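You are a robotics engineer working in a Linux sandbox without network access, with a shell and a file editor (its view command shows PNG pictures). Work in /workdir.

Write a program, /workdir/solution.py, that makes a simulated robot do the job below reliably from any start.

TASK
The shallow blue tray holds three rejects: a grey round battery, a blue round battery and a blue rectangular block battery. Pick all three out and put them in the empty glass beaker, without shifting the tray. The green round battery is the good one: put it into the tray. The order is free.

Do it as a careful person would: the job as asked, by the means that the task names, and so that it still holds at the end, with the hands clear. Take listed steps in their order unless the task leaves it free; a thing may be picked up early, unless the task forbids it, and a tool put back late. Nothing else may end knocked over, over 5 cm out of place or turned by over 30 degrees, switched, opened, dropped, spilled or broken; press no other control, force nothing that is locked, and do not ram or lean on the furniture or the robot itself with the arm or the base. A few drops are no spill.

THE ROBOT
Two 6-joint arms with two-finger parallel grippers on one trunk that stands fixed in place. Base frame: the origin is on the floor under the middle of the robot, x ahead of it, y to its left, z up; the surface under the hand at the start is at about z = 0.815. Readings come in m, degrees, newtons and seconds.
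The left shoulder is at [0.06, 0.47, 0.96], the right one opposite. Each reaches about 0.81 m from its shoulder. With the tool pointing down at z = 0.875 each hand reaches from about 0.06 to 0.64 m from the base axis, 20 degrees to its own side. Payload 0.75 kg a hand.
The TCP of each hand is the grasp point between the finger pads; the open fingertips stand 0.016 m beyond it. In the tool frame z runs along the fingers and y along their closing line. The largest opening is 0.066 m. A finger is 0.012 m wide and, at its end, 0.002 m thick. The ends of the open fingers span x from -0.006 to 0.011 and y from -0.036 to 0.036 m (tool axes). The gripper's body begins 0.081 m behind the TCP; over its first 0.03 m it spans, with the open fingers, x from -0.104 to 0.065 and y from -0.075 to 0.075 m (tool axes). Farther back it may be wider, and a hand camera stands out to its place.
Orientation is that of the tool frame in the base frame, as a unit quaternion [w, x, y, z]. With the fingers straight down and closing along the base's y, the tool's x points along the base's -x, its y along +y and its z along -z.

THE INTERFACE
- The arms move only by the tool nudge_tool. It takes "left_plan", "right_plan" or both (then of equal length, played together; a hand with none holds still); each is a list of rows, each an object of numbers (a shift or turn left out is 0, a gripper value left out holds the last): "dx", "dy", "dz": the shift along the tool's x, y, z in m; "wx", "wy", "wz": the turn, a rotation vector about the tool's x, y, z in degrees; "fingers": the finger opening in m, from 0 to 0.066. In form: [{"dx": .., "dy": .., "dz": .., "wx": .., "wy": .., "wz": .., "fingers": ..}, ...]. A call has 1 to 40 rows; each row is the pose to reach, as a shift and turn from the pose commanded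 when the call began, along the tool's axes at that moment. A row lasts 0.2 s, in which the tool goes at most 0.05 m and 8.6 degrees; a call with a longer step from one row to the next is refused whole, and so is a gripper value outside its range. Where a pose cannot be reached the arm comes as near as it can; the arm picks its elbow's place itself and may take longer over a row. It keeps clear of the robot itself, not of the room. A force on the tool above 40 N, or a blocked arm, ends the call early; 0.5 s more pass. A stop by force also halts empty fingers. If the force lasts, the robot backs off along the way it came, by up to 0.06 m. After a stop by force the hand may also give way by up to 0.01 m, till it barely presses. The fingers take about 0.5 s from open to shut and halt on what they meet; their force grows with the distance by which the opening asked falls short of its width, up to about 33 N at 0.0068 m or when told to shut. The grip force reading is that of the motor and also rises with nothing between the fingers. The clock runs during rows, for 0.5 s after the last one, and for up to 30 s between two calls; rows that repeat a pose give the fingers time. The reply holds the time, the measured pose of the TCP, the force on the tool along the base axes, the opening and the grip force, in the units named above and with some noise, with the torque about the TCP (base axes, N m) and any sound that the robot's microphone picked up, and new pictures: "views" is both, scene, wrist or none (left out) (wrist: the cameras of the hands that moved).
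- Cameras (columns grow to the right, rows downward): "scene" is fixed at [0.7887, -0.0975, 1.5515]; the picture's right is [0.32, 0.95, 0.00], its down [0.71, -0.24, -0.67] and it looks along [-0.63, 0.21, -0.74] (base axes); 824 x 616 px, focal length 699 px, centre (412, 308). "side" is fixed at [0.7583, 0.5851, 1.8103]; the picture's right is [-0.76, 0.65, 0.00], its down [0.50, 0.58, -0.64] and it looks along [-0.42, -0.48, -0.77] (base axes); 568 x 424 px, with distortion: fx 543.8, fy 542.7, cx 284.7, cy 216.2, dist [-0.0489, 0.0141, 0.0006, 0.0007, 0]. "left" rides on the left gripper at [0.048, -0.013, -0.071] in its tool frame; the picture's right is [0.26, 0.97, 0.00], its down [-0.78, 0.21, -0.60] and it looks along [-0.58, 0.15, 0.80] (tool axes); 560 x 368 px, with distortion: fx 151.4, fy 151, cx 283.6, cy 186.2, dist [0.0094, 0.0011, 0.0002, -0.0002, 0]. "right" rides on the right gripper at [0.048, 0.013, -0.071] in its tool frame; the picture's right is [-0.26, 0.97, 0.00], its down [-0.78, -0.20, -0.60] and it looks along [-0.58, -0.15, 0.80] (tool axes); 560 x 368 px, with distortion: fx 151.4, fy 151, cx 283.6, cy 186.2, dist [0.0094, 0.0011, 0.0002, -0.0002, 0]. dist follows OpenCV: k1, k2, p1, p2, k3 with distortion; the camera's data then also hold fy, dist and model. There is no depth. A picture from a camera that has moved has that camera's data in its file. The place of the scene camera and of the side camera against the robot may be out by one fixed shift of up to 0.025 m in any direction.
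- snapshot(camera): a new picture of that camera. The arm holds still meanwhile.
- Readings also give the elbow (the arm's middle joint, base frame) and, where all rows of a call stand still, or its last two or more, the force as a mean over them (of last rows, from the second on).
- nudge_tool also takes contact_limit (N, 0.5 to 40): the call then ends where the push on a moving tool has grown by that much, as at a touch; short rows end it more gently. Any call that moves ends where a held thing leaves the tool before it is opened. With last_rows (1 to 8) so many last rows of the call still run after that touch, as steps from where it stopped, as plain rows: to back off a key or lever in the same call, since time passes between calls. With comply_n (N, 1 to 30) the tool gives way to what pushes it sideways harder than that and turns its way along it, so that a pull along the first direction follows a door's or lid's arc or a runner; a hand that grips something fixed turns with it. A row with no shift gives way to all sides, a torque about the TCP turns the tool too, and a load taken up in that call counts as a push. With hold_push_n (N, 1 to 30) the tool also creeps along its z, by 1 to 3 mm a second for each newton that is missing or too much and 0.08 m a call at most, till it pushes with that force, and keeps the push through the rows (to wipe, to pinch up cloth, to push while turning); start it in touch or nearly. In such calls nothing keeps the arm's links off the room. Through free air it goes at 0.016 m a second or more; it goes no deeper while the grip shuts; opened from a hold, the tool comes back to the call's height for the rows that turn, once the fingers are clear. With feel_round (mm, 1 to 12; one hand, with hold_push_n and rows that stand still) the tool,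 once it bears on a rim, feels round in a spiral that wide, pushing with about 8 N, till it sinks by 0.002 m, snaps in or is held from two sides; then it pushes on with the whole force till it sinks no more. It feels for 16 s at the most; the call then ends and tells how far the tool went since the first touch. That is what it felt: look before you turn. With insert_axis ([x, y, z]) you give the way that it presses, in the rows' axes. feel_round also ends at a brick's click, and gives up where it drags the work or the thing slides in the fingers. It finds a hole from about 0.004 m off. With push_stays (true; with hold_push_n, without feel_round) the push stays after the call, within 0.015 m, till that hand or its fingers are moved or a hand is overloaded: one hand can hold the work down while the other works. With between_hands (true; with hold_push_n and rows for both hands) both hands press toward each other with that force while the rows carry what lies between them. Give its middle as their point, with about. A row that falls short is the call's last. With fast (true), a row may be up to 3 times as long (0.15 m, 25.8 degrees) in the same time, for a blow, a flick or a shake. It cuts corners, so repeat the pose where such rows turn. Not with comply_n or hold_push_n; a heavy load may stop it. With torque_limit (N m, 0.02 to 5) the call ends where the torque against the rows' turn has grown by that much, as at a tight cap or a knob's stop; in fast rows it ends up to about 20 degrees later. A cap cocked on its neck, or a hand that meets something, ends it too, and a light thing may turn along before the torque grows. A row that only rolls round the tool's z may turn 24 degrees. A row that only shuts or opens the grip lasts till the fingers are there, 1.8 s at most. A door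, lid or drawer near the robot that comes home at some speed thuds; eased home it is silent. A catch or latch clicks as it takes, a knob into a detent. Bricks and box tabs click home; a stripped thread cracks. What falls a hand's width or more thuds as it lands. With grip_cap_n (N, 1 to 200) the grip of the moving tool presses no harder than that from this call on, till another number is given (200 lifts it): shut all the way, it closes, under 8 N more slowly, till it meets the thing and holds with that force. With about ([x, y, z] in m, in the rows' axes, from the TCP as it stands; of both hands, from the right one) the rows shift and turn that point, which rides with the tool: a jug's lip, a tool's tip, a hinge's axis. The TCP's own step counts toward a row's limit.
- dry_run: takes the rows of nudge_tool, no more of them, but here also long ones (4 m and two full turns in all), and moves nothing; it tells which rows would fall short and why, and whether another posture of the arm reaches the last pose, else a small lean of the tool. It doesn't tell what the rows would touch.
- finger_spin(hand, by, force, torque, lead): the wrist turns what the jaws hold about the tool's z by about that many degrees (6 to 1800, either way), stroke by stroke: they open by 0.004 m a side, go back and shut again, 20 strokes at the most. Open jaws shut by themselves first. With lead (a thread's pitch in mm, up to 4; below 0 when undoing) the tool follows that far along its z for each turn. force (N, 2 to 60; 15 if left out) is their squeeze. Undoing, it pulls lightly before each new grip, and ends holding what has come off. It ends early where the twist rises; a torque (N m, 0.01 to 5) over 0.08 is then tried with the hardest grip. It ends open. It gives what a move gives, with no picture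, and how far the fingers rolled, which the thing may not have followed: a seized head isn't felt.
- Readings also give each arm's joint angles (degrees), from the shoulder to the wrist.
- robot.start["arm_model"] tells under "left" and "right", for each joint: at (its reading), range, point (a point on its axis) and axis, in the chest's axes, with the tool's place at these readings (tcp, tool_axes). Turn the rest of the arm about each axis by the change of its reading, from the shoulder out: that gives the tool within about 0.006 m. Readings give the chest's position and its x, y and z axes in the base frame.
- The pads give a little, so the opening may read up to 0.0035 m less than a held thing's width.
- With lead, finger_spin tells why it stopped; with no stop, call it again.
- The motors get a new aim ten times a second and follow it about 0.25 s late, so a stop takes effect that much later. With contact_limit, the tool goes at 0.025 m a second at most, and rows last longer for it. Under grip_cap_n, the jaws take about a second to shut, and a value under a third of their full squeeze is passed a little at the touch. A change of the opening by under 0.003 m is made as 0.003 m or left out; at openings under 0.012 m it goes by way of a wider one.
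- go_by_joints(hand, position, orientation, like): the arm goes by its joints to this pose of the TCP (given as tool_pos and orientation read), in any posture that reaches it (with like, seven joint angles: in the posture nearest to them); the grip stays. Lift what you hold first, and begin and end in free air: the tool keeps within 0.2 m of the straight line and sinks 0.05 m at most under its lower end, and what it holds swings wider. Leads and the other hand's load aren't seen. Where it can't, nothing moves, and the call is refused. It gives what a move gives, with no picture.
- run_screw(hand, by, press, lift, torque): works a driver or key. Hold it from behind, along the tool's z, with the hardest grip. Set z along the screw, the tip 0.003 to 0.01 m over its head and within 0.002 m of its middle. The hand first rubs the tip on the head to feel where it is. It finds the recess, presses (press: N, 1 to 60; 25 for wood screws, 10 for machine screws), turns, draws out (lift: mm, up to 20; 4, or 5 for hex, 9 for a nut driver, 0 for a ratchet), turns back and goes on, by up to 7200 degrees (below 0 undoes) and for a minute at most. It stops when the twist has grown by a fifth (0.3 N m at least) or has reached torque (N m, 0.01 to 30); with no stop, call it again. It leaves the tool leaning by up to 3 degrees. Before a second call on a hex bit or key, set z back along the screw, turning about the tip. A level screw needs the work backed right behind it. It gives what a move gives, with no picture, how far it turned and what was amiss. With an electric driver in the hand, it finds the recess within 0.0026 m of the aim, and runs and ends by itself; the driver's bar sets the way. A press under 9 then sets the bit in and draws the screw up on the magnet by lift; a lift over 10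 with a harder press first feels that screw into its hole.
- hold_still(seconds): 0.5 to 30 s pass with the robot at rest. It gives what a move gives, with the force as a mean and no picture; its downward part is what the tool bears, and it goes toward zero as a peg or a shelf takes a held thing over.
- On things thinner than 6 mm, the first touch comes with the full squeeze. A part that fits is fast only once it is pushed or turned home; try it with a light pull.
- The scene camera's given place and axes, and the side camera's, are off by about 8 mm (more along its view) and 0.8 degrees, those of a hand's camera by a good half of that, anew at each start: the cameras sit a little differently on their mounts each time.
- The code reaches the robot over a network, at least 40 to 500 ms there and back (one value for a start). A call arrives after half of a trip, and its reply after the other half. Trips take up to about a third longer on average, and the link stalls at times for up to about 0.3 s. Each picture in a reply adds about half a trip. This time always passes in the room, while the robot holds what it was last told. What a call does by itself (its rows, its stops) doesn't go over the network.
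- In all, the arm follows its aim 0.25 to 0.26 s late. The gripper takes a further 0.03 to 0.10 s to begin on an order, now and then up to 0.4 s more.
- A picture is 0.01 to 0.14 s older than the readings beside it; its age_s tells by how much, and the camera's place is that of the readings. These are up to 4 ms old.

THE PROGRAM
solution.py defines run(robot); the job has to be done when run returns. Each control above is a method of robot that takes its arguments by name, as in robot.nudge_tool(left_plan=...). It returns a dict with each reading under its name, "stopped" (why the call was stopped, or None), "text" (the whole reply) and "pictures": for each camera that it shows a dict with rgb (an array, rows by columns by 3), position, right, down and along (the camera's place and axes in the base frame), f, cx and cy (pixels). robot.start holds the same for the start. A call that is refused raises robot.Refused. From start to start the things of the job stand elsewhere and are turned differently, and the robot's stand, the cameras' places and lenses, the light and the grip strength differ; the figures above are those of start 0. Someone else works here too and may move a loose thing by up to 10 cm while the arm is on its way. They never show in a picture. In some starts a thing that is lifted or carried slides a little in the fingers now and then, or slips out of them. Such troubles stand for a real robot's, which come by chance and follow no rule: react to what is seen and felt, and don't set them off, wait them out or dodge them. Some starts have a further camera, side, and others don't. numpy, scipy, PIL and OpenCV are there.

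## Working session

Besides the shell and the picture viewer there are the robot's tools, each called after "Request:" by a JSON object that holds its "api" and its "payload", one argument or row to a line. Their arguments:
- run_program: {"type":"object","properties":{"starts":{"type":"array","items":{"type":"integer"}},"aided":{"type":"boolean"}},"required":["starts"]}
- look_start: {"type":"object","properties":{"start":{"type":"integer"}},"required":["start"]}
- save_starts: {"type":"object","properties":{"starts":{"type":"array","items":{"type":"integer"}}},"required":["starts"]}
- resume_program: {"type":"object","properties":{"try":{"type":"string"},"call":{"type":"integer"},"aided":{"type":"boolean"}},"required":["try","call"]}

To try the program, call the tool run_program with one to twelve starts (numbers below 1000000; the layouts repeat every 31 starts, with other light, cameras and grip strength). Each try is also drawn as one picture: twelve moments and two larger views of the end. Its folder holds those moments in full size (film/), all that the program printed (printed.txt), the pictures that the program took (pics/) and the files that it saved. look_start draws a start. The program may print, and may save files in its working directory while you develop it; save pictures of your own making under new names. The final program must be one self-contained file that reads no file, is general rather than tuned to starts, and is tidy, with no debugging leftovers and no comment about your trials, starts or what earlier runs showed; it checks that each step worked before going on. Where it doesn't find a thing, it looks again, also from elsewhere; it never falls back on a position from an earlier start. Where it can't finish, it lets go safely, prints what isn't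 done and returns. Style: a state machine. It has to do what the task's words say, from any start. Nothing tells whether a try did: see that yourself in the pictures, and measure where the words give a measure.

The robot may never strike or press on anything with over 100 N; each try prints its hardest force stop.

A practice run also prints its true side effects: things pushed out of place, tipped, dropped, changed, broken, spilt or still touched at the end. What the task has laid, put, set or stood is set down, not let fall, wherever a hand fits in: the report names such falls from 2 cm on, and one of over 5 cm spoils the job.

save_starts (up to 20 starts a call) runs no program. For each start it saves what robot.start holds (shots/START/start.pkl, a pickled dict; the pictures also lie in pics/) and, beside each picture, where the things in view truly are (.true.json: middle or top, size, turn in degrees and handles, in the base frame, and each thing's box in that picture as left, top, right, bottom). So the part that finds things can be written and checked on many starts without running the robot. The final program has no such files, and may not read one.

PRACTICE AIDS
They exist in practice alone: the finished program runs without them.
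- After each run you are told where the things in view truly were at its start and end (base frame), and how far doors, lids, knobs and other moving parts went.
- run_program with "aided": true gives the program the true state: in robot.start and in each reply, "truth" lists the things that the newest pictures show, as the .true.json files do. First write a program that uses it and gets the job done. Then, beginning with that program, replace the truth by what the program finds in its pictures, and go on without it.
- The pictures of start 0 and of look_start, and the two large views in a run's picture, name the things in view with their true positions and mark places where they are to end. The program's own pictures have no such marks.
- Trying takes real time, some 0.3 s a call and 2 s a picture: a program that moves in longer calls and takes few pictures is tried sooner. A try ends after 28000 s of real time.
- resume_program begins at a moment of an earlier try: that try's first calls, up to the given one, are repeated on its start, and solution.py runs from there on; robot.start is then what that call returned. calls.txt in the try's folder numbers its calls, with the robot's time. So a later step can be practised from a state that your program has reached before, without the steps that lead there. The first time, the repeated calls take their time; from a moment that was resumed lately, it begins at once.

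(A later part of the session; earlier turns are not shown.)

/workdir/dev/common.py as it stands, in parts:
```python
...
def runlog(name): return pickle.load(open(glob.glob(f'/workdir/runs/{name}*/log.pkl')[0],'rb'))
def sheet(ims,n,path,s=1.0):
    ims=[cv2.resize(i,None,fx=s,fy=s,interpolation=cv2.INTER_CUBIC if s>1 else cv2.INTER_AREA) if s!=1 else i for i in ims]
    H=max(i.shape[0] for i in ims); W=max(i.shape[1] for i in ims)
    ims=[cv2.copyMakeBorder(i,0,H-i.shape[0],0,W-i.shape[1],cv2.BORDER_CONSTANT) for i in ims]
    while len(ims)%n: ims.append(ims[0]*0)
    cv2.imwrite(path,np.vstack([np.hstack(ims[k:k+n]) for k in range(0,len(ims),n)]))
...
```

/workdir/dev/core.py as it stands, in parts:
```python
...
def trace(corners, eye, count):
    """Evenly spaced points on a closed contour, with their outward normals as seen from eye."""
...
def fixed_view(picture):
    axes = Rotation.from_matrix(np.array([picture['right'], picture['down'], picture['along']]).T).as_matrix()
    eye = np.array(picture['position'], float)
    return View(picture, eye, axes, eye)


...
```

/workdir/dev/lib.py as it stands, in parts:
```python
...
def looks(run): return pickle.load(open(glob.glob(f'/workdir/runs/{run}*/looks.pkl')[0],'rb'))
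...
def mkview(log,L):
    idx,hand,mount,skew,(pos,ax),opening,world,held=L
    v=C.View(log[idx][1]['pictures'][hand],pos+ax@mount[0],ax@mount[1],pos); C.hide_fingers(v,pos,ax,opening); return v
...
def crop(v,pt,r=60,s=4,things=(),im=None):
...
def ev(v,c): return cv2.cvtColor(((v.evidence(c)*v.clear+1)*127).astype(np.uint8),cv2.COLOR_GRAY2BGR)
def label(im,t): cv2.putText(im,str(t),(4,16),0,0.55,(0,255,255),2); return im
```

Request:
{"api": "run_program", "payload": {
  "starts": [31,35,1,3,13,26],
  "aided": true
}}

```text
start 31: the program ran to its end; ended at 443 s after 204 calls; force stops 0; side effects: none; picture: runs/021_start31/film.png
truly, at the start (base frame, m): block battery middle [0.499, 0.137, 0.843], turned 0.0 degrees; lab beaker middle [0.385, 0.142, 0.862], turned 156.0 degrees; rechargeable battery middle [0.49, 0.066, 0.826], turned 0.0 degrees; rechargeable battery middle [0.49, 0.098, 0.826], turned 0.0 degrees; rechargeable battery middle [0.297, -0.14, 0.822], turned -19.0 degrees; battery tray top [0.49, 0.1, 0.818], turned -90.0 degrees; battery tray middle [0.49, 0.1, 0.824], turned -90.0 degrees; tester spring contact middle [0.571, 0.207, 0.841], slid to -0.0 (shut 0.0, open 0.004); cross screwdriver middle [0.55, -0.13, 0.83], turned -84.0 degrees; battery tester middle [0.62, 0.2, 0.829], turned -98.0 degrees; test key middle [0.642, 0.197, 0.844], slid to -0.0 (shut 0.0, open 0.002)
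truly, at the end (base frame, m): lab beaker middle [0.384, 0.144, 0.862], turned 155.0 degrees; rechargeable battery middle [0.368, 0.147, 0.838], turned -97.0 degrees; rechargeable battery middle [0.389, 0.144, 0.843], turned 71.0 degrees; rechargeable battery middle [0.487, 0.101, 0.826], turned -120.0 degrees; battery tray top [0.49, 0.1, 0.818], turned -90.0 degrees; spray bottle trigger middle [0.64, -0.423, 1.04], turned to -0.0 degrees (shut 0.0, open 20.0); music kit middle [0.359, -0.684, 0.827], turned -90.0 degrees; kitchen scale tare button middle [0.564, 0.515, 0.834], slid to -0.0 (shut 0.0, open 0.002); plywood offcut middle [0.57, 0.46, 0.818], turned -40.0 degrees; spray bottle middle [0.627, -0.389, 0.95], turned 110.0 degrees; tester spring contact middle [0.571, 0.207, 0.841], slid to -0.0 (shut 0.0, open 0.004)
truly, parts that move: tester spring contact slides from 0 (shut) to 4 (open) mm: -0 at the start, -0 to -0 on the way, -0 at the end; test key slides from 0 (shut) to 2 (open) mm: -0 at the start, -0 to -0 on the way, -0 at the end; kitchen scale tare button slides from 0 (shut) to 2 (open) mm: -0 at the start, -0 to -0 on the way, -0 at the end; spray bottle trigger turns from 0 (shut) to 20 (open) degrees: -0 at the start, -0 to -0 on the way, -0 at the end; right spring contact slides from 0 (shut) to 4 (open) mm: -0 at the start, -0 to -0 on the way, -0 at the end; left spring contact slides from 0 (shut) to 4 (open) mm: -0 at the start, -0 to -0 on the way, -0 at the end; charger switch turns from -12 (shut) to 12 (open) degrees: -12 at the start, -12 to -12 on the way, -12 at the end
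Setback: carry was cut short: inj
Setback: carry was cut short: inj
Setback: carry was cut short: inj
Done: the three rejects are in the beaker and the green battery is in the tray.

start 35: the program ran to its end; ended at 686 s after 323 calls; force stops 1, the hardest at 40 N; side effects: none; picture: runs/021_start35/film.png
truly, at the start (base frame, m): block battery middle [0.499, -0.013, 0.843], turned 0.0 degrees; lab beaker middle [0.327, -0.148, 0.862], turned -175.0 degrees; rechargeable battery middle [0.49, -0.084, 0.826], turned 0.0 degrees; rechargeable battery middle [0.49, -0.052, 0.826], turned 0.0 degrees; rechargeable battery middle [0.457, -0.263, 0.822], turned 114.0 degrees; battery tray top [0.49, -0.05, 0.818], turned -90.0 degrees; battery tray middle [0.49, -0.05, 0.824], turned -90.0 degrees; tester spring contact middle [0.571, 0.057, 0.841], slid to -0.0 (shut 0.0, open 0.004); cross screwdriver middle [0.55, -0.28, 0.83], turned -84.0 degrees; battery tester middle [0.62, 0.05, 0.829], turned -98.0 degrees; test key middle [0.642, 0.047, 0.844], slid to -0.0 (shut 0.0, open 0.002)
truly, at the end (base frame, m): block battery middle [0.315, -0.147, 0.832], turned 5.0 degrees; lab beaker middle [0.324, -0.144, 0.862], turned -173.0 degrees; rechargeable battery middle [0.331, -0.142, 0.826], turned 93.0 degrees; rechargeable battery middle [0.333, -0.142, 0.84], turned 102.0 degrees; rechargeable battery middle [0.484, -0.051, 0.826], turned 48.0 degrees; battery tray top [0.483, -0.053, 0.818], turned -92.0 degrees; kitchen scale tare button middle [0.564, 0.365, 0.834], slid to -0.0 (shut 0.0, open 0.002); spray bottle trigger middle [0.64, -0.573, 1.04], turned to -0.0 degrees (shut 0.0, open 20.0); spray bottle middle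 [0.627, -0.539, 0.95], turned 110.0 degrees; cross screwdriver middle [0.55, -0.28, 0.83], turned -84.0 degrees; plywood offcut middle [0.57, 0.31, 0.818], turned -40.0 degrees
truly, parts that move: tester spring contact slides from 0 (shut) to 4 (open) mm: -0 at the start, -0 to -0 on the way, -0 at the end; test key slides from 0 (shut) to 2 (open) mm: -0 at the start, -0 to -0 on the way, -0 at the end; kitchen scale tare button slides from 0 (shut) to 2 (open) mm: -0 at the start, -0 to -0 on the way, -0 at the end; spray bottle trigger turns from 0 (shut) to 20 (open) degrees: -0 at the start, -0 to -0 on the way, -0 at the end; right spring contact slides from 0 (shut) to 4 (open) mm: -0 at the start, -0 to -0 on the way, -0 at the end; left spring contact slides from 0 (shut) to 4 (open) mm: -0 at the start, -0 to -0 on the way, -0 at the end; charger switch turns from -12 (shut) to 12 (open) degrees: -12 at the start, -12 to -12 on the way, -12 at the end
Setback: carry was cut short: inj
Setback: grasp was cut short: stopped in row 2 (right hand): the force on the tool passed its limit at 40 N (the readings are from after the stop); the commanded pose is now the measured one
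Setback: carry was cut short: stopped in row 5 (right hand): the held thing left the tool; the commanded pose is now the measured one
Setback: carry was cut short: stopped in row 9 (right hand): the held thing left the tool; the commanded pose is now the measured one
Setback: carry was cut short: inj
Setback: carry was cut short: stopped in row 6 (right hand): the held thing left the tool; the commanded pose is now the measured one
Setback: carry was cut short: stopped in row 4 (right hand): the held thing left the tool; the commanded pose is now the measured one
Done: the three rejects are in the beaker and the green battery is in the tray.

start 1: the program ran to its end; ended at 741 s after 303 calls; force stops 0; side effects: none; picture: runs/021_start1/film.png
truly, at the start (base frame, m): block battery middle [0.449, -0.013, 0.843], turned 0.0 degrees; lab beaker middle [0.26, -0.09, 0.862], turned -29.0 degrees; rechargeable battery middle [0.44, -0.084, 0.826], turned 0.0 degrees; rechargeable battery middle [0.44, -0.052, 0.826], turned 0.0 degrees; rechargeable battery middle [0.322, -0.188, 0.822], turned -10.0 degrees; battery tray top [0.44, -0.05, 0.818], turned -90.0 degrees; battery tray middle [0.44, -0.05, 0.824], turned -90.0 degrees; cross screwdriver middle [0.5, -0.28, 0.83], turned -84.0 degrees; tester spring contact middle [0.521, 0.057, 0.841], slid to -0.0 (shut 0.0, open 0.004); battery tester middle [0.57, 0.05, 0.829], turned -98.0 degrees; test key middle [0.592, 0.047, 0.844], slid to -0.0 (shut 0.0, open 0.002); failed print middle [0.61, -0.18, 0.823], turned -90.0 degrees; printed gear middle [0.62, -0.25, 0.826], turned -90.0 degrees; right spring contact middle [0.611, 0.182, 0.841], slid to -0.0 (shut 0.0, open 0.004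); plywood offcut middle [0.52, 0.31, 0.818], turned -40.0 degrees; left spring contact middle [0.611, 0.218, 0.841], slid to -0.0 (shut 0.0, open 0.004)
truly, at the end (base frame, m): block battery middle [0.262, -0.092, 0.841], turned -9.0 degrees; lab beaker middle [0.26, -0.09, 0.862], turned -29.0 degrees; rechargeable battery middle [0.268, -0.097, 0.826], turned 40.0 degrees; rechargeable battery middle [0.254, -0.084, 0.826], turned 53.0 degrees; rechargeable battery middle [0.431, -0.049, 0.826], turned 62.0 degrees; battery tray top [0.44, -0.05, 0.818], turned -90.0 degrees; kitchen scale tare button middle [0.514, 0.365, 0.834], slid to -0.0 (shut 0.0, open 0.002); spray bottle trigger middle [0.59, -0.573, 1.04], turned to -0.0 degrees (shut 0.0, open 20.0); spray bottle middle [0.577, -0.539, 0.95], turned 110.0 degrees; plywood offcut middle [0.52, 0.31, 0.818], turned -40.0 degrees; cross screwdriver middle [0.5, -0.28, 0.83], turned -84.0 degrees; kitchen scale middle [0.6, 0.42, 0.824], turned -90.0 degrees
truly, parts that move: tester spring contact slides from 0 (shut) to 4 (open) mm: -0 at the start, -0 to -0 on the way, -0 at the end; test key slides from 0 (shut) to 2 (open) mm: -0 at the start, -0 to -0 on the way, -0 at the end; right spring contact slides from 0 (shut) to 4 (open) mm: -0 at the start, -0 to -0 on the way, -0 at the end; left spring contact slides from 0 (shut) to 4 (open) mm: -0 at the start, -0 to -0 on the way, -0 at the end; kitchen scale tare button slides from 0 (shut) to 2 (open) mm: -0 at the start, -0 to -0 on the way, -0 at the end; spray bottle trigger turns from 0 (shut) to 20 (open) degrees: -0 at the start, -0 to -0 on the way, -0 at the end
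Setback: carry was cut short: inj
Setback: the fingers missed the block battery
Setback: carry was cut short: inj
Setback: carry was cut short: stopped in row 4 (right hand): the held thing left the tool; the commanded pose is now the measured one
Setback: the green battery is no longer where it was
Done: the three rejects are in the beaker and the green battery is in the tray.

start 3: the program ran to its end; ended at 445 s after 205 calls; force stops 0; side effects: none; picture: runs/021_start3/film.png
truly, at the start (base frame, m): block battery middle [0.449, -0.013, 0.843], turned 0.0 degrees; lab beaker middle [0.251, -0.088, 0.862], turned 150.0 degrees; rechargeable battery middle [0.44, -0.084, 0.826], turned 0.0 degrees; rechargeable battery middle [0.44, -0.052, 0.826], turned 0.0 degrees; rechargeable battery middle [0.353, -0.248, 0.822], turned -118.0 degrees; battery tray top [0.44, -0.05, 0.818], turned -90.0 degrees; battery tray middle [0.44, -0.05, 0.824], turned -90.0 degrees; cross screwdriver middle [0.5, -0.28, 0.83], turned -84.0 degrees; tester spring contact middle [0.521, 0.057, 0.841], slid to -0.0 (shut 0.0, open 0.004); battery tester middle [0.57, 0.05, 0.829], turned -98.0 degrees; test key middle [0.592, 0.047, 0.844], slid to -0.0 (shut 0.0, open 0.002); failed print middle [0.61, -0.18, 0.823], turned -90.0 degrees; printed gear middle [0.62, -0.25, 0.826], turned -90.0 degrees; right spring contact middle [0.611, 0.182, 0.841], slid to -0.0 (shut 0.0, open 0.004); plywood offcut middle [0.52, 0.31, 0.818], turned -40.0 degrees; left spring contact middle [0.611, 0.218, 0.841], slid to -0.0 (shut 0.0, open 0.004)
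truly, at the end (base frame, m): block battery middle [0.251, -0.101, 0.843], turned 30.0 degrees; lab beaker middle [0.25, -0.089, 0.862], turned 149.0 degrees; rechargeable battery middle [0.242, -0.079, 0.838], turned 32.0 degrees; rechargeable battery middle [0.247, -0.085, 0.826], turned 30.0 degrees; rechargeable battery middle [0.441, -0.062, 0.826], turned -138.0 degrees; battery tray top [0.44, -0.05, 0.818], turned -90.0 degrees; spray bottle trigger middle [0.59, -0.573, 1.04], turned to -0.0 degrees (shut 0.0, open 20.0); kitchen scale tare button middle [0.514, 0.365, 0.834], slid to -0.0 (shut 0.0, open 0.002); spray bottle middle [0.577, -0.539, 0.95], turned 110.0 degrees; cross screwdriver middle [0.5, -0.28, 0.83], turned -84.0 degrees; plywood offcut middle [0.52, 0.31, 0.818], turned -40.0 degrees; kitchen scale middle [0.6, 0.42, 0.824], turned -90.0 degrees
truly, parts that move: tester spring contact slides from 0 (shut) to 4 (open) mm: -0 at the start, -0 to -0 on the way, -0 at the end; test key slides from 0 (shut) to 2 (open) mm: -0 at the start, -0 to -0 on the way, -0 at the end; right spring contact slides from 0 (shut) to 4 (open) mm: -0 at the start, -0 to -0 on the way, -0 at the end; left spring contact slides from 0 (shut) to 4 (open) mm: -0 at the start, -0 to -0 on the way, -0 at the end; kitchen scale tare button slides from 0 (shut) to 2 (open) mm: -0 at the start, -0 to -0 on the way, -0 at the end; spray bottle trigger turns from 0 (shut) to 20 (open) degrees: -0 at the start, -0 to -0 on the way, -0 at the end; charger switch turns from -12 (shut) to 12 (open) degrees: -12 at the start, -12 to -12 on the way, -12 at the end
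Setback: carry was cut short: inj
Setback: carry was cut short: inj
Setback: carry was cut short: inj
Setback: the green battery is no longer where it was
Done: the three rejects are in the beaker and the green battery is in the tray.

start 13: the program ran to its end; ended at 507 s after 207 calls; force stops 0; side effects: none; picture: runs/021_start13/film.png
truly, at the start (base frame, m): block battery middle [0.499, 0.037, 0.843], turned 0.0 degrees; lab beaker middle [0.38, -0.028, 0.862], turned 166.0 degrees; rechargeable battery middle [0.49, -0.034, 0.826], turned 0.0 degrees; rechargeable battery middle [0.49, -0.002, 0.826], turned 0.0 degrees; rechargeable battery middle [0.34, -0.185, 0.822], turned -163.0 degrees; battery tray top [0.49, 0.0, 0.818], turned -90.0 degrees; cross screwdriver middle [0.55, -0.23, 0.83], turned -84.0 degrees; battery tray middle [0.49, 0.0, 0.824], turned -90.0 degrees; tester spring contact middle [0.571, 0.107, 0.841], slid to -0.0 (shut 0.0, open 0.004); battery tester middle [0.62, 0.1, 0.829], turned -98.0 degrees; test key middle [0.642, 0.097, 0.844], slid to -0.0 (shut 0.0, open 0.002); failed print middle [0.66, -0.13, 0.823], turned -90.0 degrees
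truly, at the end (base frame, m): block battery middle [0.373, -0.023, 0.843], turned -33.0 degrees; lab beaker middle [0.372, -0.021, 0.862], turned 166.0 degrees; rechargeable battery middle [0.435, -0.022, 0.833], turned -4.0 degrees; rechargeable battery middle [0.363, -0.029, 0.87], turned -43.0 degrees; rechargeable battery middle [0.493, -0.027, 0.826], turned -148.0 degrees; battery tray top [0.492, 0.0, 0.818], turned -91.0 degrees; spray bottle trigger middle [0.64, -0.523, 1.04], turned to -0.0 degrees (shut 0.0, open 20.0); spray bottle middle [0.627, -0.489, 0.95], turned 110.0 degrees; plywood offcut middle [0.57, 0.36, 0.818], turned -40.0 degrees; cross screwdriver middle [0.55, -0.23, 0.83], turned -84.0 degrees
truly, parts that move: tester spring contact slides from 0 (shut) to 4 (open) mm: -0 at the start, -0 to -0 on the way, -0 at the end; test key slides from 0 (shut) to 2 (open) mm: -0 at the start, -0 to -0 on the way, -0 at the end; kitchen scale tare button slides from 0 (shut) to 2 (open) mm: -0 at the start, -0 to -0 on the way, -0 at the end; spray bottle trigger turns from 0 (shut) to 20 (open) degrees: -0 at the start, -0 to -0 on the way, -0 at the end; right spring contact slides from 0 (shut) to 4 (open) mm: -0 at the start, -0 to -0 on the way, -0 at the end; left spring contact slides from 0 (shut) to 4 (open) mm: -0 at the start, -0 to -0 on the way, -0 at the end; charger switch turns from -12 (shut) to 12 (open) degrees: -12 at the start, -12 to -12 on the way, -12 at the end
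Setback: carry was cut short: inj
Setback: carry was cut short: inj
Setback: carry was cut short: inj
Done: the three rejects are in the beaker and the green battery is in the tray.

start 26: the program ran to its end; ended at 492 s after 198 calls; force stops 0; side effects: none; picture: runs/021_start26/film.png
truly, at the start (base frame, m): block battery middle [0.549, -0.013, 0.843], turned 0.0 degrees; lab beaker middle [0.427, -0.101, 0.862], turned 27.0 degrees; rechargeable battery middle [0.54, -0.084, 0.826], turned 0.0 degrees; rechargeable battery middle [0.54, -0.052, 0.826], turned 0.0 degrees; rechargeable battery middle [0.375, -0.322, 0.822], turned 138.0 degrees; battery tray top [0.54, -0.05, 0.818], turned -90.0 degrees; cross screwdriver middle [0.6, -0.28, 0.83], turned -84.0 degrees; battery tray middle [0.54, -0.05, 0.824], turned -90.0 degrees; tester spring contact middle [0.621, 0.057, 0.841], slid to -0.0 (shut 0.0, open 0.004)
truly, at the end (base frame, m): block battery middle [0.416, -0.106, 0.843], turned 22.0 degrees; lab beaker middle [0.428, -0.099, 0.862], turned 27.0 degrees; rechargeable battery middle [0.526, -0.096, 0.833], turned -5.0 degrees; rechargeable battery middle [0.547, -0.068, 0.826], turned -135.0 degrees; battery tray top [0.54, -0.05, 0.818], turned -90.0 degrees; kitchen scale tare button middle [0.614, 0.365, 0.834], slid to -0.0 (shut 0.0, open 0.002); spray bottle trigger middle [0.69, -0.573, 1.04], turned to -0.0 degrees (shut 0.0, open 20.0); cross screwdriver middle [0.6, -0.28, 0.83], turned -84.0 degrees; plywood offcut middle [0.62, 0.31, 0.818], turned -40.0 degrees
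truly, parts that move: tester spring contact slides from 0 (shut) to 4 (open) mm: -0 at the start, -0 to -0 on the way, -0 at the end; kitchen scale tare button slides from 0 (shut) to 2 (open) mm: -0 at the start, -0 to -0 on the way, -0 at the end; spray bottle trigger turns from 0 (shut) to 20 (open) degrees: -0 at the start, -0 to -0 on the way, -0 at the end; test key slides from 0 (shut) to 2 (open) mm: -0 at the start, -0 to -0 on the way, -0 at the end; right spring contact slides from 0 (shut) to 4 (open) mm: -0 at the start, -0 to -0 on the way, -0 at the end; left spring contact slides from 0 (shut) to 4 (open) mm: -0 at the start, -0 to -0 on the way, -0 at the end; charger switch turns from -12 (shut) to 12 (open) degrees: -12 at the start, -12 to -12 on the way, -12 at the end
Setback: carry was cut short: inj
Setback: carry was cut short: inj
Setback: carry was cut short: inj
Done: the three rejects are in the beaker and the green battery is in the tray.
```

```bash
cd /workdir/dev; for r in 021_start13 021_start26; do echo $r; tac /workdir/runs/$r/trace.txt | awk '{print} /inj/{exit}' | tac | grep -v "lift lag\|restate" | cut -c1-150 | sed -n 1,32p | grep -v "refine beaker\|refine tray"; done; cat > t13.py <<'EOF'
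from lib import *
ims=[]
for run,p in (('021_start13',(.435,-.022,.833)),('021_start26',(.526,-.096,.833))):
    log=runlog(run); LL=looks(run)
    last=[int(l.split(']')[0][1:]) for l in open(f'/workdir/runs/{run}/trace.txt') if 'inj' in l][-1]
    i=[i for i in range(last,len(log)) if log[i][0]=='snapshot' and log[i][2]['camera']=='scene'][0]
    v=C.fixed_view(log[i][1]['pictures']['scene']); ims+=[crop(v,p,75,2),crop(v,p,75,2,im=ev(v,'grey'))]
    for L in [L for L in LL if L[0]>last][:4][::3]:
        v=mkview(log,L); ims+=[label(crop(v,p,50,3),L[0]),crop(v,p,50,3,im=ev(v,'grey'))]
sheet(ims,6,'../out/a.jpg')
EOF
python t13.py
```

```text
021_start13
[152] PRINT Setback: carry was cut short: inj
[154] == RECOVER -> SURVEY right grey battery t 357 w 0.0  
[156]   travel right [ 280. -423. 1085.] miss [-3.2  1.1  4.4] lag [-0.57 -1.04 -0.2   0.15  0.12 -0.09] [0 0 1 1 1 1]
[159]   travel left [ 467.   50. 1022.] miss [-1.5 -0.1 -0.1] lag [ 0.04 -0.3  -0.93 -0.32  0.03  0.6 ] [0 1 0 0 1 1]
[159]   accept tray 0.68 True armskew [ 0.8  1.7 -1.4]
[160]   travel left [ 361.  -14. 1044.] miss [-0.4 -0.7 -1.5] lag [ 0.03 -0.69 -0.55 -0.12 -0.03  0.2 ] [0 1 0 1 1 1]
[160]   accept beaker 0.69 True armskew [ 1.1  1.8 -1.3]
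[161]   travel left [ 423.   25. 1024.] miss [-0.9  0.8  2.2] lag [ 0.2  -0.2  -0.04 -0.37 -0.56  0.34] [1 1 1 0 0 1]
[161]   accept tray 0.65 True armskew [ 0.7  1.5 -1.9]
[162]   travel left [ 480.   71. 1022.] miss [ 0.4 -0.9  1.6] lag [ 0.18 -0.5  -0.37 -0.21 -0.29  0.04] [1 1 0 0 0 0]
[162]   accept tray 0.88 True armskew [-0.6 -0.5 -0.2]
[163]   travel left [ 570.  132. 1051.] miss [ 1.   0.5 -2.7] lag [-0.01 -2.82  0.64 -0.12 -1.08  0.2 ] [1 0 1 0 0 1]
[164]   travel left [ 564.  204. 1024.] miss [ 0.5 -0.5  0.9] lag [ 0.21 -0.73 -0.03 -0.09 -0.37  0.22] [1 1 0 1 1 1]
[165]   travel left [ 396.  208. 1024.] miss [ 1.6 -0.6  2.1] lag [-0.24 -2.28  0.28  0.03 -0.27  0.12] [0 0 1 0 0 1]
[166]   travel left [ 306.   52. 1024.] miss [-1.4  1.6  3.5] lag [ 0.01  0.14 -0.92 -0.07 -0.12  0.03] [0 1 0 1 1 0]
[167]   travel left [ 280.  423. 1085.] miss [-2.6 -1.   4.7] lag [ 0.57 -1.01 -0.78 -0.2   0.26  0.36] [1 0 0 0 1 1]
[168]   travel right [ 408. -132. 1012.] miss [0.7 1.1 1.8] lag [ 0.13 -0.4  -0.43 -0.23  0.21  0.11] [1 1 0 0 1 1]
[169]   travel right [ 522. -153. 1019.] miss [-1.5 -2.2  1.3] lag [-0.06  0.4  -1.94 -0.09  0.28  0.22] [0 1 0 0 0 1]
[170]   travel right [ 385.  -71. 1030.] miss [ 1.9  0.5 -3.9] lag [ 0.16 -2.81  0.14  0.3   0.19  0.05] [1 0 1 1 1 1]
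[170]   accept beaker 0.92 True armskew [ 2.7 -2.5  1.8]
[170] == SURVEY -> CHOOSE right grey battery t 419 w 0.0658  
[170] == CHOOSE -> SURVEY right grey battery t 419 w 0.0658 cost 2.7 lean 8 roll -5 
[171]   travel right [ 280. -423. 1085.] miss [-1.2 -0.6  5. ] lag [ 0.03 -1.43  0.22 -0.21 -0.03 -0.2 ] [0 0 1 0 1 0]
[174]   travel right [ 322. -105.  988.] miss [-0.5  0.7  2.1] lag [ 0.07 -0.02 -0.27 -0.27  0.1   0.18] [1 1 1 0 0 1]
[174]   refine green battery [ 332.9 -180.3  822. ] -164.3 moved [-0.3 -1. ] skew [-1.5  0.  -0. ] share 1.0
[174]   accept green battery 0.94 True armskew [ 1.2 -2.5  1.8]
[174] == SURVEY -> CHOOSE right grey battery t 431 w 0.0658  
021_start26
[133] PRINT Setback: carry was cut short: inj
[135] == RECOVER -> SURVEY right grey battery t 302 w 0.0  
[137]   travel right [ 280. -423. 1085.] miss [-1.3 -0.3  4.7] lag [-0.08 -1.37  0.1  -0.16  0.09 -0.06] [0 0 1 0 1 1]
[140]   travel left [ 509.   54. 1034.] miss [-0.   0.3  0.7] lag [-0.17 -0.64 -0.17 -0.1  -0.53  0.11] [0 1 0 0 1 1]
[140]   accept tray 0.6 True armskew [ 1.4 -2.4  0.6]
[141]   travel left [ 280.  423. 1085.] miss [-0.8  1.2  4.9] lag [-0.12 -1.15  0.    0.1   0.42 -0.23] [1 0 1 1 1 0]
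[142]   travel right [ 438. -140. 1023.] miss [ 0.4 -0.5  1.3] lag [ 0.18 -0.26 -0.78  0.16  0.21  0.09] [1 1 0 1 1 1]
[142]   accept beaker 0.93 True armskew [ 1.9 -1.7 -1.8]
[143]   travel right [ 474. -122.  990.] miss [ 0.1 -1.1  5.1] lag [ 0.18 -1.63 -0.19 -0.05 -0.25  0.22] [1 0 1 0 0 1]
[143]   accept tray 0.66 True armskew [ 0.5 -0.9 -1.7]
[144]   travel right [ 280. -423. 1085.] miss [-1.3 -1.4  4.5] lag [ 0.18 -1.32  0.04  0.08  0.13 -0.03] [0 0 1 1 1 0]
[145]   travel left [ 487.   41. 1034.] miss [ 0.1 -0.1  0.9] lag [-0.13 -0.54 -0.35 -0.13 -0.21  0.27] [0 1 0 0 1 1]
[145]   accept tray 0.65 True armskew [ 5.8 -1.4 -0.8]
[146]   travel left [ 624.  214. 1057.] miss [0.4 0.2 1.3] lag [ 0.15 -0.29 -0.75 -0.35 -0.04 -0.08] [1 1 0 0 0 1]
[147]   travel left [ 577.  197. 1034.] miss [ 1.2  1.9 -4.4] lag [-0.39 -2.5  -0.42  0.32  0.03 -0.22] [0 0 1 1 0 1]
[148]   travel left [476. 179. 988.] miss [-0.  -0.   2.1] lag [-0.08 -0.47  0.38 -0.19 -0.7   0.35] [0 1 1 0 0 1]
[150]   travel left [ 369.   -2. 1019.] miss [ 3.6 -0.8  1.7] lag [-0.32 -1.01  0.51 -0.02 -0.65  0.27] [0 1 0 1 0 1]
[151]   travel left [ 280.  423. 1085.] miss [-2.9  0.9  4.6] lag [ 0.25 -0.98 -0.19 -0.09  0.09  0.13] [1 0 1 1 1 0]
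[152]   travel right [ 471. -225.  995.] miss [ 1.5 -1.6  0.5] lag [ 0.33 -0.14 -1.09 -0.02  0.63  0.36] [1 1 0 0 1 1]
[153]   travel right [ 583. -264.  982.] miss [ 0.5  0.8 -0.8] lag [-0.17 -2.3  -0.14  0.1   0.01 -0.23] [0 0 1 1 0 0]
[155]   travel right [ 438. -154. 1023.] miss [ 1.4 -0.5 -2.2] lag [ 0.26 -2.29 -1.03  0.12  0.57  0.17] [1 0 0 1 1 0]
[155]   accept beaker 0.95 True armskew [-0.1 -1.  -1.7]
[155] == SURVEY -> CHOOSE right grey battery t 390 w 0.0661  
[155] == CHOOSE -> SURVEY right grey battery t 390 w 0.0661 cost 4.5 lean 8 roll -5 
[156]   travel right [ 280. -423. 1085.] miss [-1.9 -0.4  5.9] lag [-0.19 -1.07  0.14 -0.07  0.11 -0.16] [0 0 1 0 1 0]
[159]   travel right [ 429. -262.  978.] miss [0.4 0.7 0.6] lag [ 0.13 -0.21 -0.23 -0.02  0.15  0.11] [1 1 1 1 0 1]
[159]   refine green battery [ 370.4 -321.7  822. ] 140.3 moved [-0.   0.3] skew [-2.7  0.  -0. ] share 0.97
```

View /workdir/out/a.jpg

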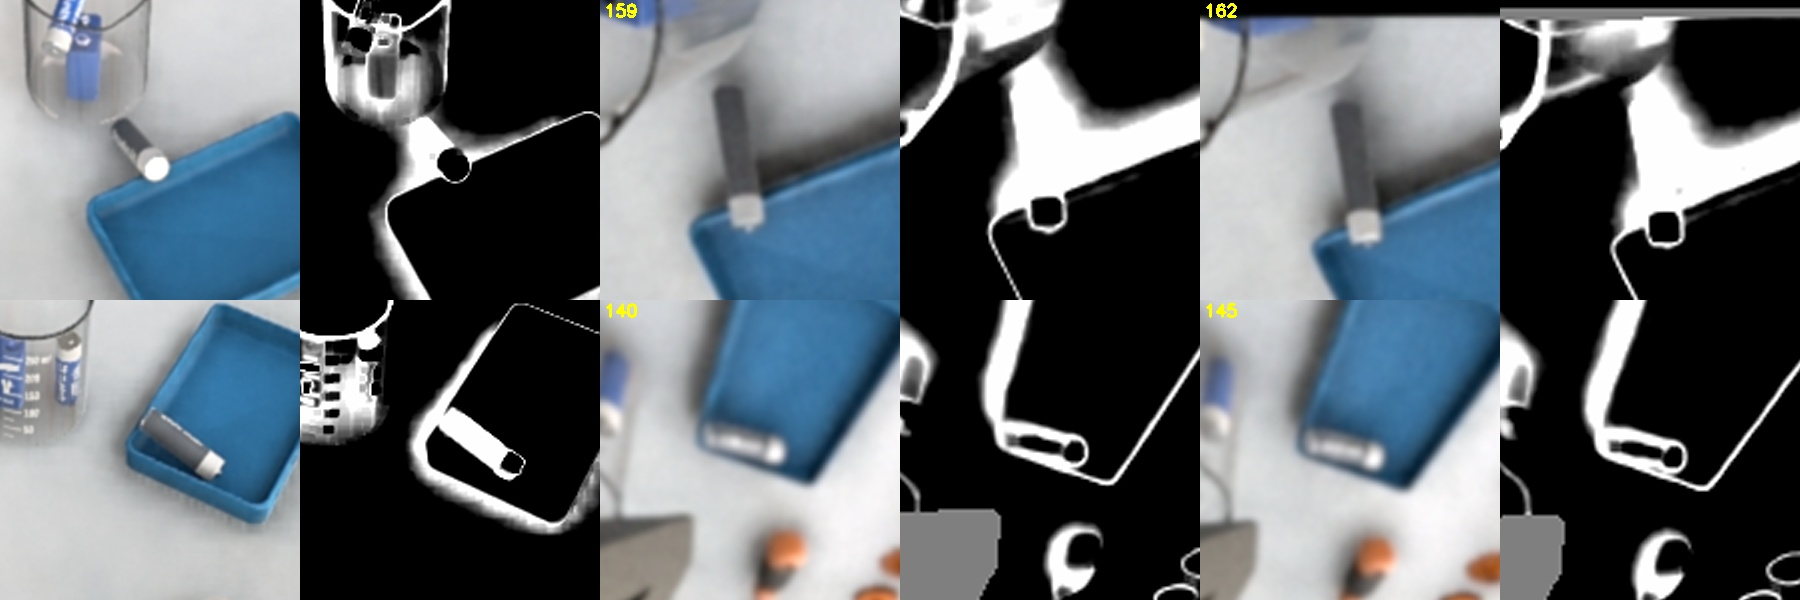

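```bash
cd /workdir/dev; wc -l src/*.py; cat src/a_head.py src/b_things.py
```

```text
  116 src/a_head.py
  123 src/b_things.py
  389 src/c_vision.py
  293 src/d_arm.py
  233 src/e_plan.py
  490 src/f_job.py
 1644 total
"""Move three reject batteries from the tray to the beaker and the green one into the tray.

The fixed camera says roughly where things are. Every grasp and release is then aimed by fitting
the known shapes to the hand's own camera, which is calibrated on the fingers it sees. The job
itself is the state machine in class Job. Lengths are in metres and angles in radians.
"""
import copy
import itertools
from dataclasses import dataclass, replace
from enum import Enum, auto

import cv2
import numpy as np
from scipy.ndimage import gaussian_filter1d
from scipy.spatial.transform import Rotation

DEG = np.pi / 180
X, Y, Z = np.eye(3)
DOWN = np.diag([-1.0, 1.0, -1.0])

TABLE = 0.815
WORK_AREA = ((0.15, 0.78), (-0.50, 0.45))
TRAY_FLOOR = 0.0035
TRAY_CORNER = 0.008
TRAY_WALL = 0.004
TRAY_TAPER = 0.003
TRAY_BEAD = 0.0015
RIM_RADIUS = 0.034
BEAKER_BORE = 0.033
SLEEVE = (-0.0245, 0.0135)

TIP = np.array([0.0036, 0.0, 0.016])
MAX_OPENING = 0.066


# ---------------------------------------------------------------- geometry

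def turn(vector):
    return Rotation.from_rotvec(vector).as_matrix()


def turn_vector(matrix):
    return Rotation.from_matrix(matrix).as_rotvec()


def about(axis, angles):
    return turn(np.multiply.outer(angles, axis))


def length(vectors):
    return np.linalg.norm(vectors, axis=-1)


def unit(vectors):
    return vectors / np.maximum(length(vectors), 1e-12)[..., None]


def combinations(*values):
    return np.array(list(itertools.product(*values)), float)


def ramp(values, low, high):
    """-1 at low, +1 at high."""
    return np.clip(2 * (values - low) / (high - low) - 1, -1, 1)


def circle(radius, count):
    angles = np.arange(count) * 2 * np.pi / count
    return radius * np.c_[np.cos(angles), np.sin(angles), np.zeros(count)]


def rounded_rectangle(half_x, half_y, radius, z):
    arcs = circle(radius, 16)
    quarters = [np.roll(arcs, -4 * k, axis=0)[:5] + [sx * (half_x - radius), sy * (half_y - radius), z]
                for k, (sx, sy) in enumerate(((1, 1), (-1, 1), (-1, -1), (1, -1)))]
    return np.vstack(quarters)


def corner_distance(beyond):
    """Distance from a solid with square corners, given how far the point is beyond each of its faces."""
    return length(np.maximum(beyond, 0)) + np.minimum(beyond.max(-1), 0)


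def hull_order(points, eye):
    """Indices of the points that make up their silhouette as seen from eye, in order."""
    along = unit(points.mean(0) - eye)
    across = unit(np.cross(along, np.eye(3)[np.abs(along).argmin()]))
    rays = (points - eye) @ np.array([across, np.cross(along, across), along]).T
    flat = 1000 * rays[:, :2] / np.maximum(rays[:, 2:], 1e-3)
    return cv2.convexHull(flat.astype(np.float32), returnPoints=False).ravel()


def trace(corners, eye, count):
    """Evenly spaced points on a closed contour, with their outward normals as seen from eye."""
    edges = np.roll(corners, -1, axis=0) - corners
    seen = length(np.cross(edges, unit(corners - eye)))
    ends = np.cumsum(seen)
    marks = (np.arange(count) + 0.5) / count * ends[-1]
    index = np.searchsorted(ends, marks)
    points = corners[index] + edges[index] * (1 - (ends[index] - marks) / seen[index])[:, None]
    normals = unit(np.cross(edges[index], points - eye))
    return points, normals * np.sign(np.sum(normals * (points - points.mean(0))))


def finger_corners(opening, side, sections):
    """Corners of one finger's cross sections (z, x from, x to, inner y, outer y) in the tool frame."""
    return np.array([[x, side * (opening / 2 + y), z]
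                     for z, x0, x1, y0, y1 in sections for x in (x0, x1) for y in (y0, y1)])


FINGER = ((0.016, -0.0012, 0.0085, 0.0, 0.0018),
          (-0.024, -0.0164, 0.0164, 0.0042, 0.0196),
          (-0.050, -0.029, 0.031, 0.004, 0.027),
          (-0.066, -0.031, 0.029, 0.004, 0.027))


# ---------------------------------------------------------------- the things of the job

@dataclass(eq=False)
class Thing:
    """A shape of known size at a pose. A cell's x runs toward its cap, a block's z toward its terminals."""
    name: str
    shape: str
    colour: str
    half: np.ndarray
    centre: np.ndarray = None
    axes: np.ndarray = None

    def at(self, centre, axes):
        return replace(self, centre=centre, axes=axes)

    def seen_from(self, position, axes):
        return self.at((self.centre - position) @ axes, axes.T @ self.axes)

    def carried_by(self, position, axes):
        return self.at(position + axes @ self.centre, axes @ self.axes)

    def local(self, points):
        return (points - self.centre) @ self.axes

    def world(self, points):
        return self.centre + points @ self.axes.T

    @property
    def half_height(self):
        rise = np.abs(self.axes[2])
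        if self.shape == 'cell':
            return rise[0] * self.half[0] + np.hypot(rise[1], rise[2]) * self.half[1]
        return rise @ self.half

    @property
    def top(self):
        return self.centre[2] + self.half_height

    @property
    def bottom(self):
        return self.centre[2] - self.half_height

    @property
    def on_tray_floor(self):
        return self.bottom > TABLE + TRAY_FLOOR / 2

    def rests(self):
        """The ways it can lie on a level surface."""
        if self.shape == 'block':
            return [np.eye(3), about(X, 90 * DEG), about(Y, 90 * DEG)]
        return [np.eye(3)]

    def corners(self):
        """Points, in its own frame, whose hull is the thing."""
        a, b, c = self.half
        if self.shape == 'tray':
            return np.vstack([rounded_rectangle(a, b, TRAY_CORNER, c),
                              rounded_rectangle(a - TRAY_TAPER, b - TRAY_TAPER, TRAY_CORNER - TRAY_TAPER, -c)])
        if self.shape == 'block':
            return np.vstack([rounded_rectangle(a, b, 0.002, z) for z in (-c, c)])
        if self.shape == 'cell':
            return np.vstack([np.roll(circle(b, 12), 1, axis=1) + end * X for end in (-a, a)])
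        return np.vstack([circle(a, 24) + end * Z for end in (-c, c)])

    def outline(self, eye, count):
        """Points and normals of the contour that shows best: silhouette, a cell's sleeve, the beaker's rim."""
        own_eye = self.local(eye)
        if self.shape == 'beaker':
            contour = circle(RIM_RADIUS, 72) + self.half[2] * Z
        elif self.shape == 'cell':
            facing = unit(own_eye * [0, 1, 1])
            angles = np.linspace(-90, 90, 9)[:, None] * DEG
            arc = self.half[1] * (np.cos(angles) * facing + np.sin(angles) * np.cross(X, facing))
            contour = np.vstack([arc + SLEEVE[0] * X, arc[::-1] + SLEEVE[1] * X])
        else:
            corners = self.corners()
            contour = corners[hull_order(corners, own_eye)]
        return trace(self.world(contour), eye, count)

    def rim_edges(self, eye):
        """The tray's rim where it stands out: its outer edge, or its inner edge on walls that face the eye."""
        a, b, c = self.half - TRAY_BEAD
        points, normals = trace(self.world(rounded_rectangle(a, b, TRAY_CORNER - TRAY_BEAD, c)), eye, 160)
        beyond = self.side_distance(points + 0.001 * unit(eye - points)) - self.side_distance(points)
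        normals[beyond > 0.00015] *= -1
        return points + TRAY_BEAD * normals, normals

    def side_distance(self, points):
        """Level distance from the outer side of the tray or the beaker; below zero within."""
        flat = self.local(points)[..., :2]
        if self.shape == 'tray':
            return corner_distance(np.abs(flat) - self.half[:2] + TRAY_CORNER) - TRAY_CORNER
        return length(flat) - self.half[0]

    def surrounds(self, point):
        return self.shape in ('tray', 'beaker') and self.side_distance(point) < -TRAY_WALL

    def distance(self, points, within):
        """Distance of points from the thing; from within the tray, from all that lies beyond its wall."""
        own = np.abs(self.local(points))
        if self.shape == 'block':
            return corner_distance(own - self.half)
        if self.shape == 'cell':
            return corner_distance(np.stack([own[..., 0], length(own[..., 1:])], -1) - self.half[:2])
        side = self.side_distance(points)
        if within:
            side = -side - TRAY_WALL if self.shape == 'tray' else np.maximum(side, BEAKER_BORE - self.half[0] - side)
        return corner_distance(np.stack([side, points[..., 2] - self.top], -1))


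CELL_HALF = np.array([0.025, 0.007, 0.007])
MODELS = {thing.name: thing for thing in (
    Thing('tray', 'tray', 'teal', np.array([0.0425, 0.065, 0.009])),
    Thing('beaker', 'beaker', 'glass', np.array([0.036, 0.036, 0.0475])),
    Thing('block battery', 'block', 'blue', np.array([0.013, 0.009, 0.0225])),
    Thing('blue battery', 'cell', 'blue', CELL_HALF),
    Thing('grey battery', 'cell', 'grey', CELL_HALF),
    Thing('green battery', 'cell', 'green', CELL_HALF))}
REJECTS = ('block battery', 'blue battery', 'grey battery')
GOOD = 'green battery'
BATTERIES = (*REJECTS, GOOD)
```

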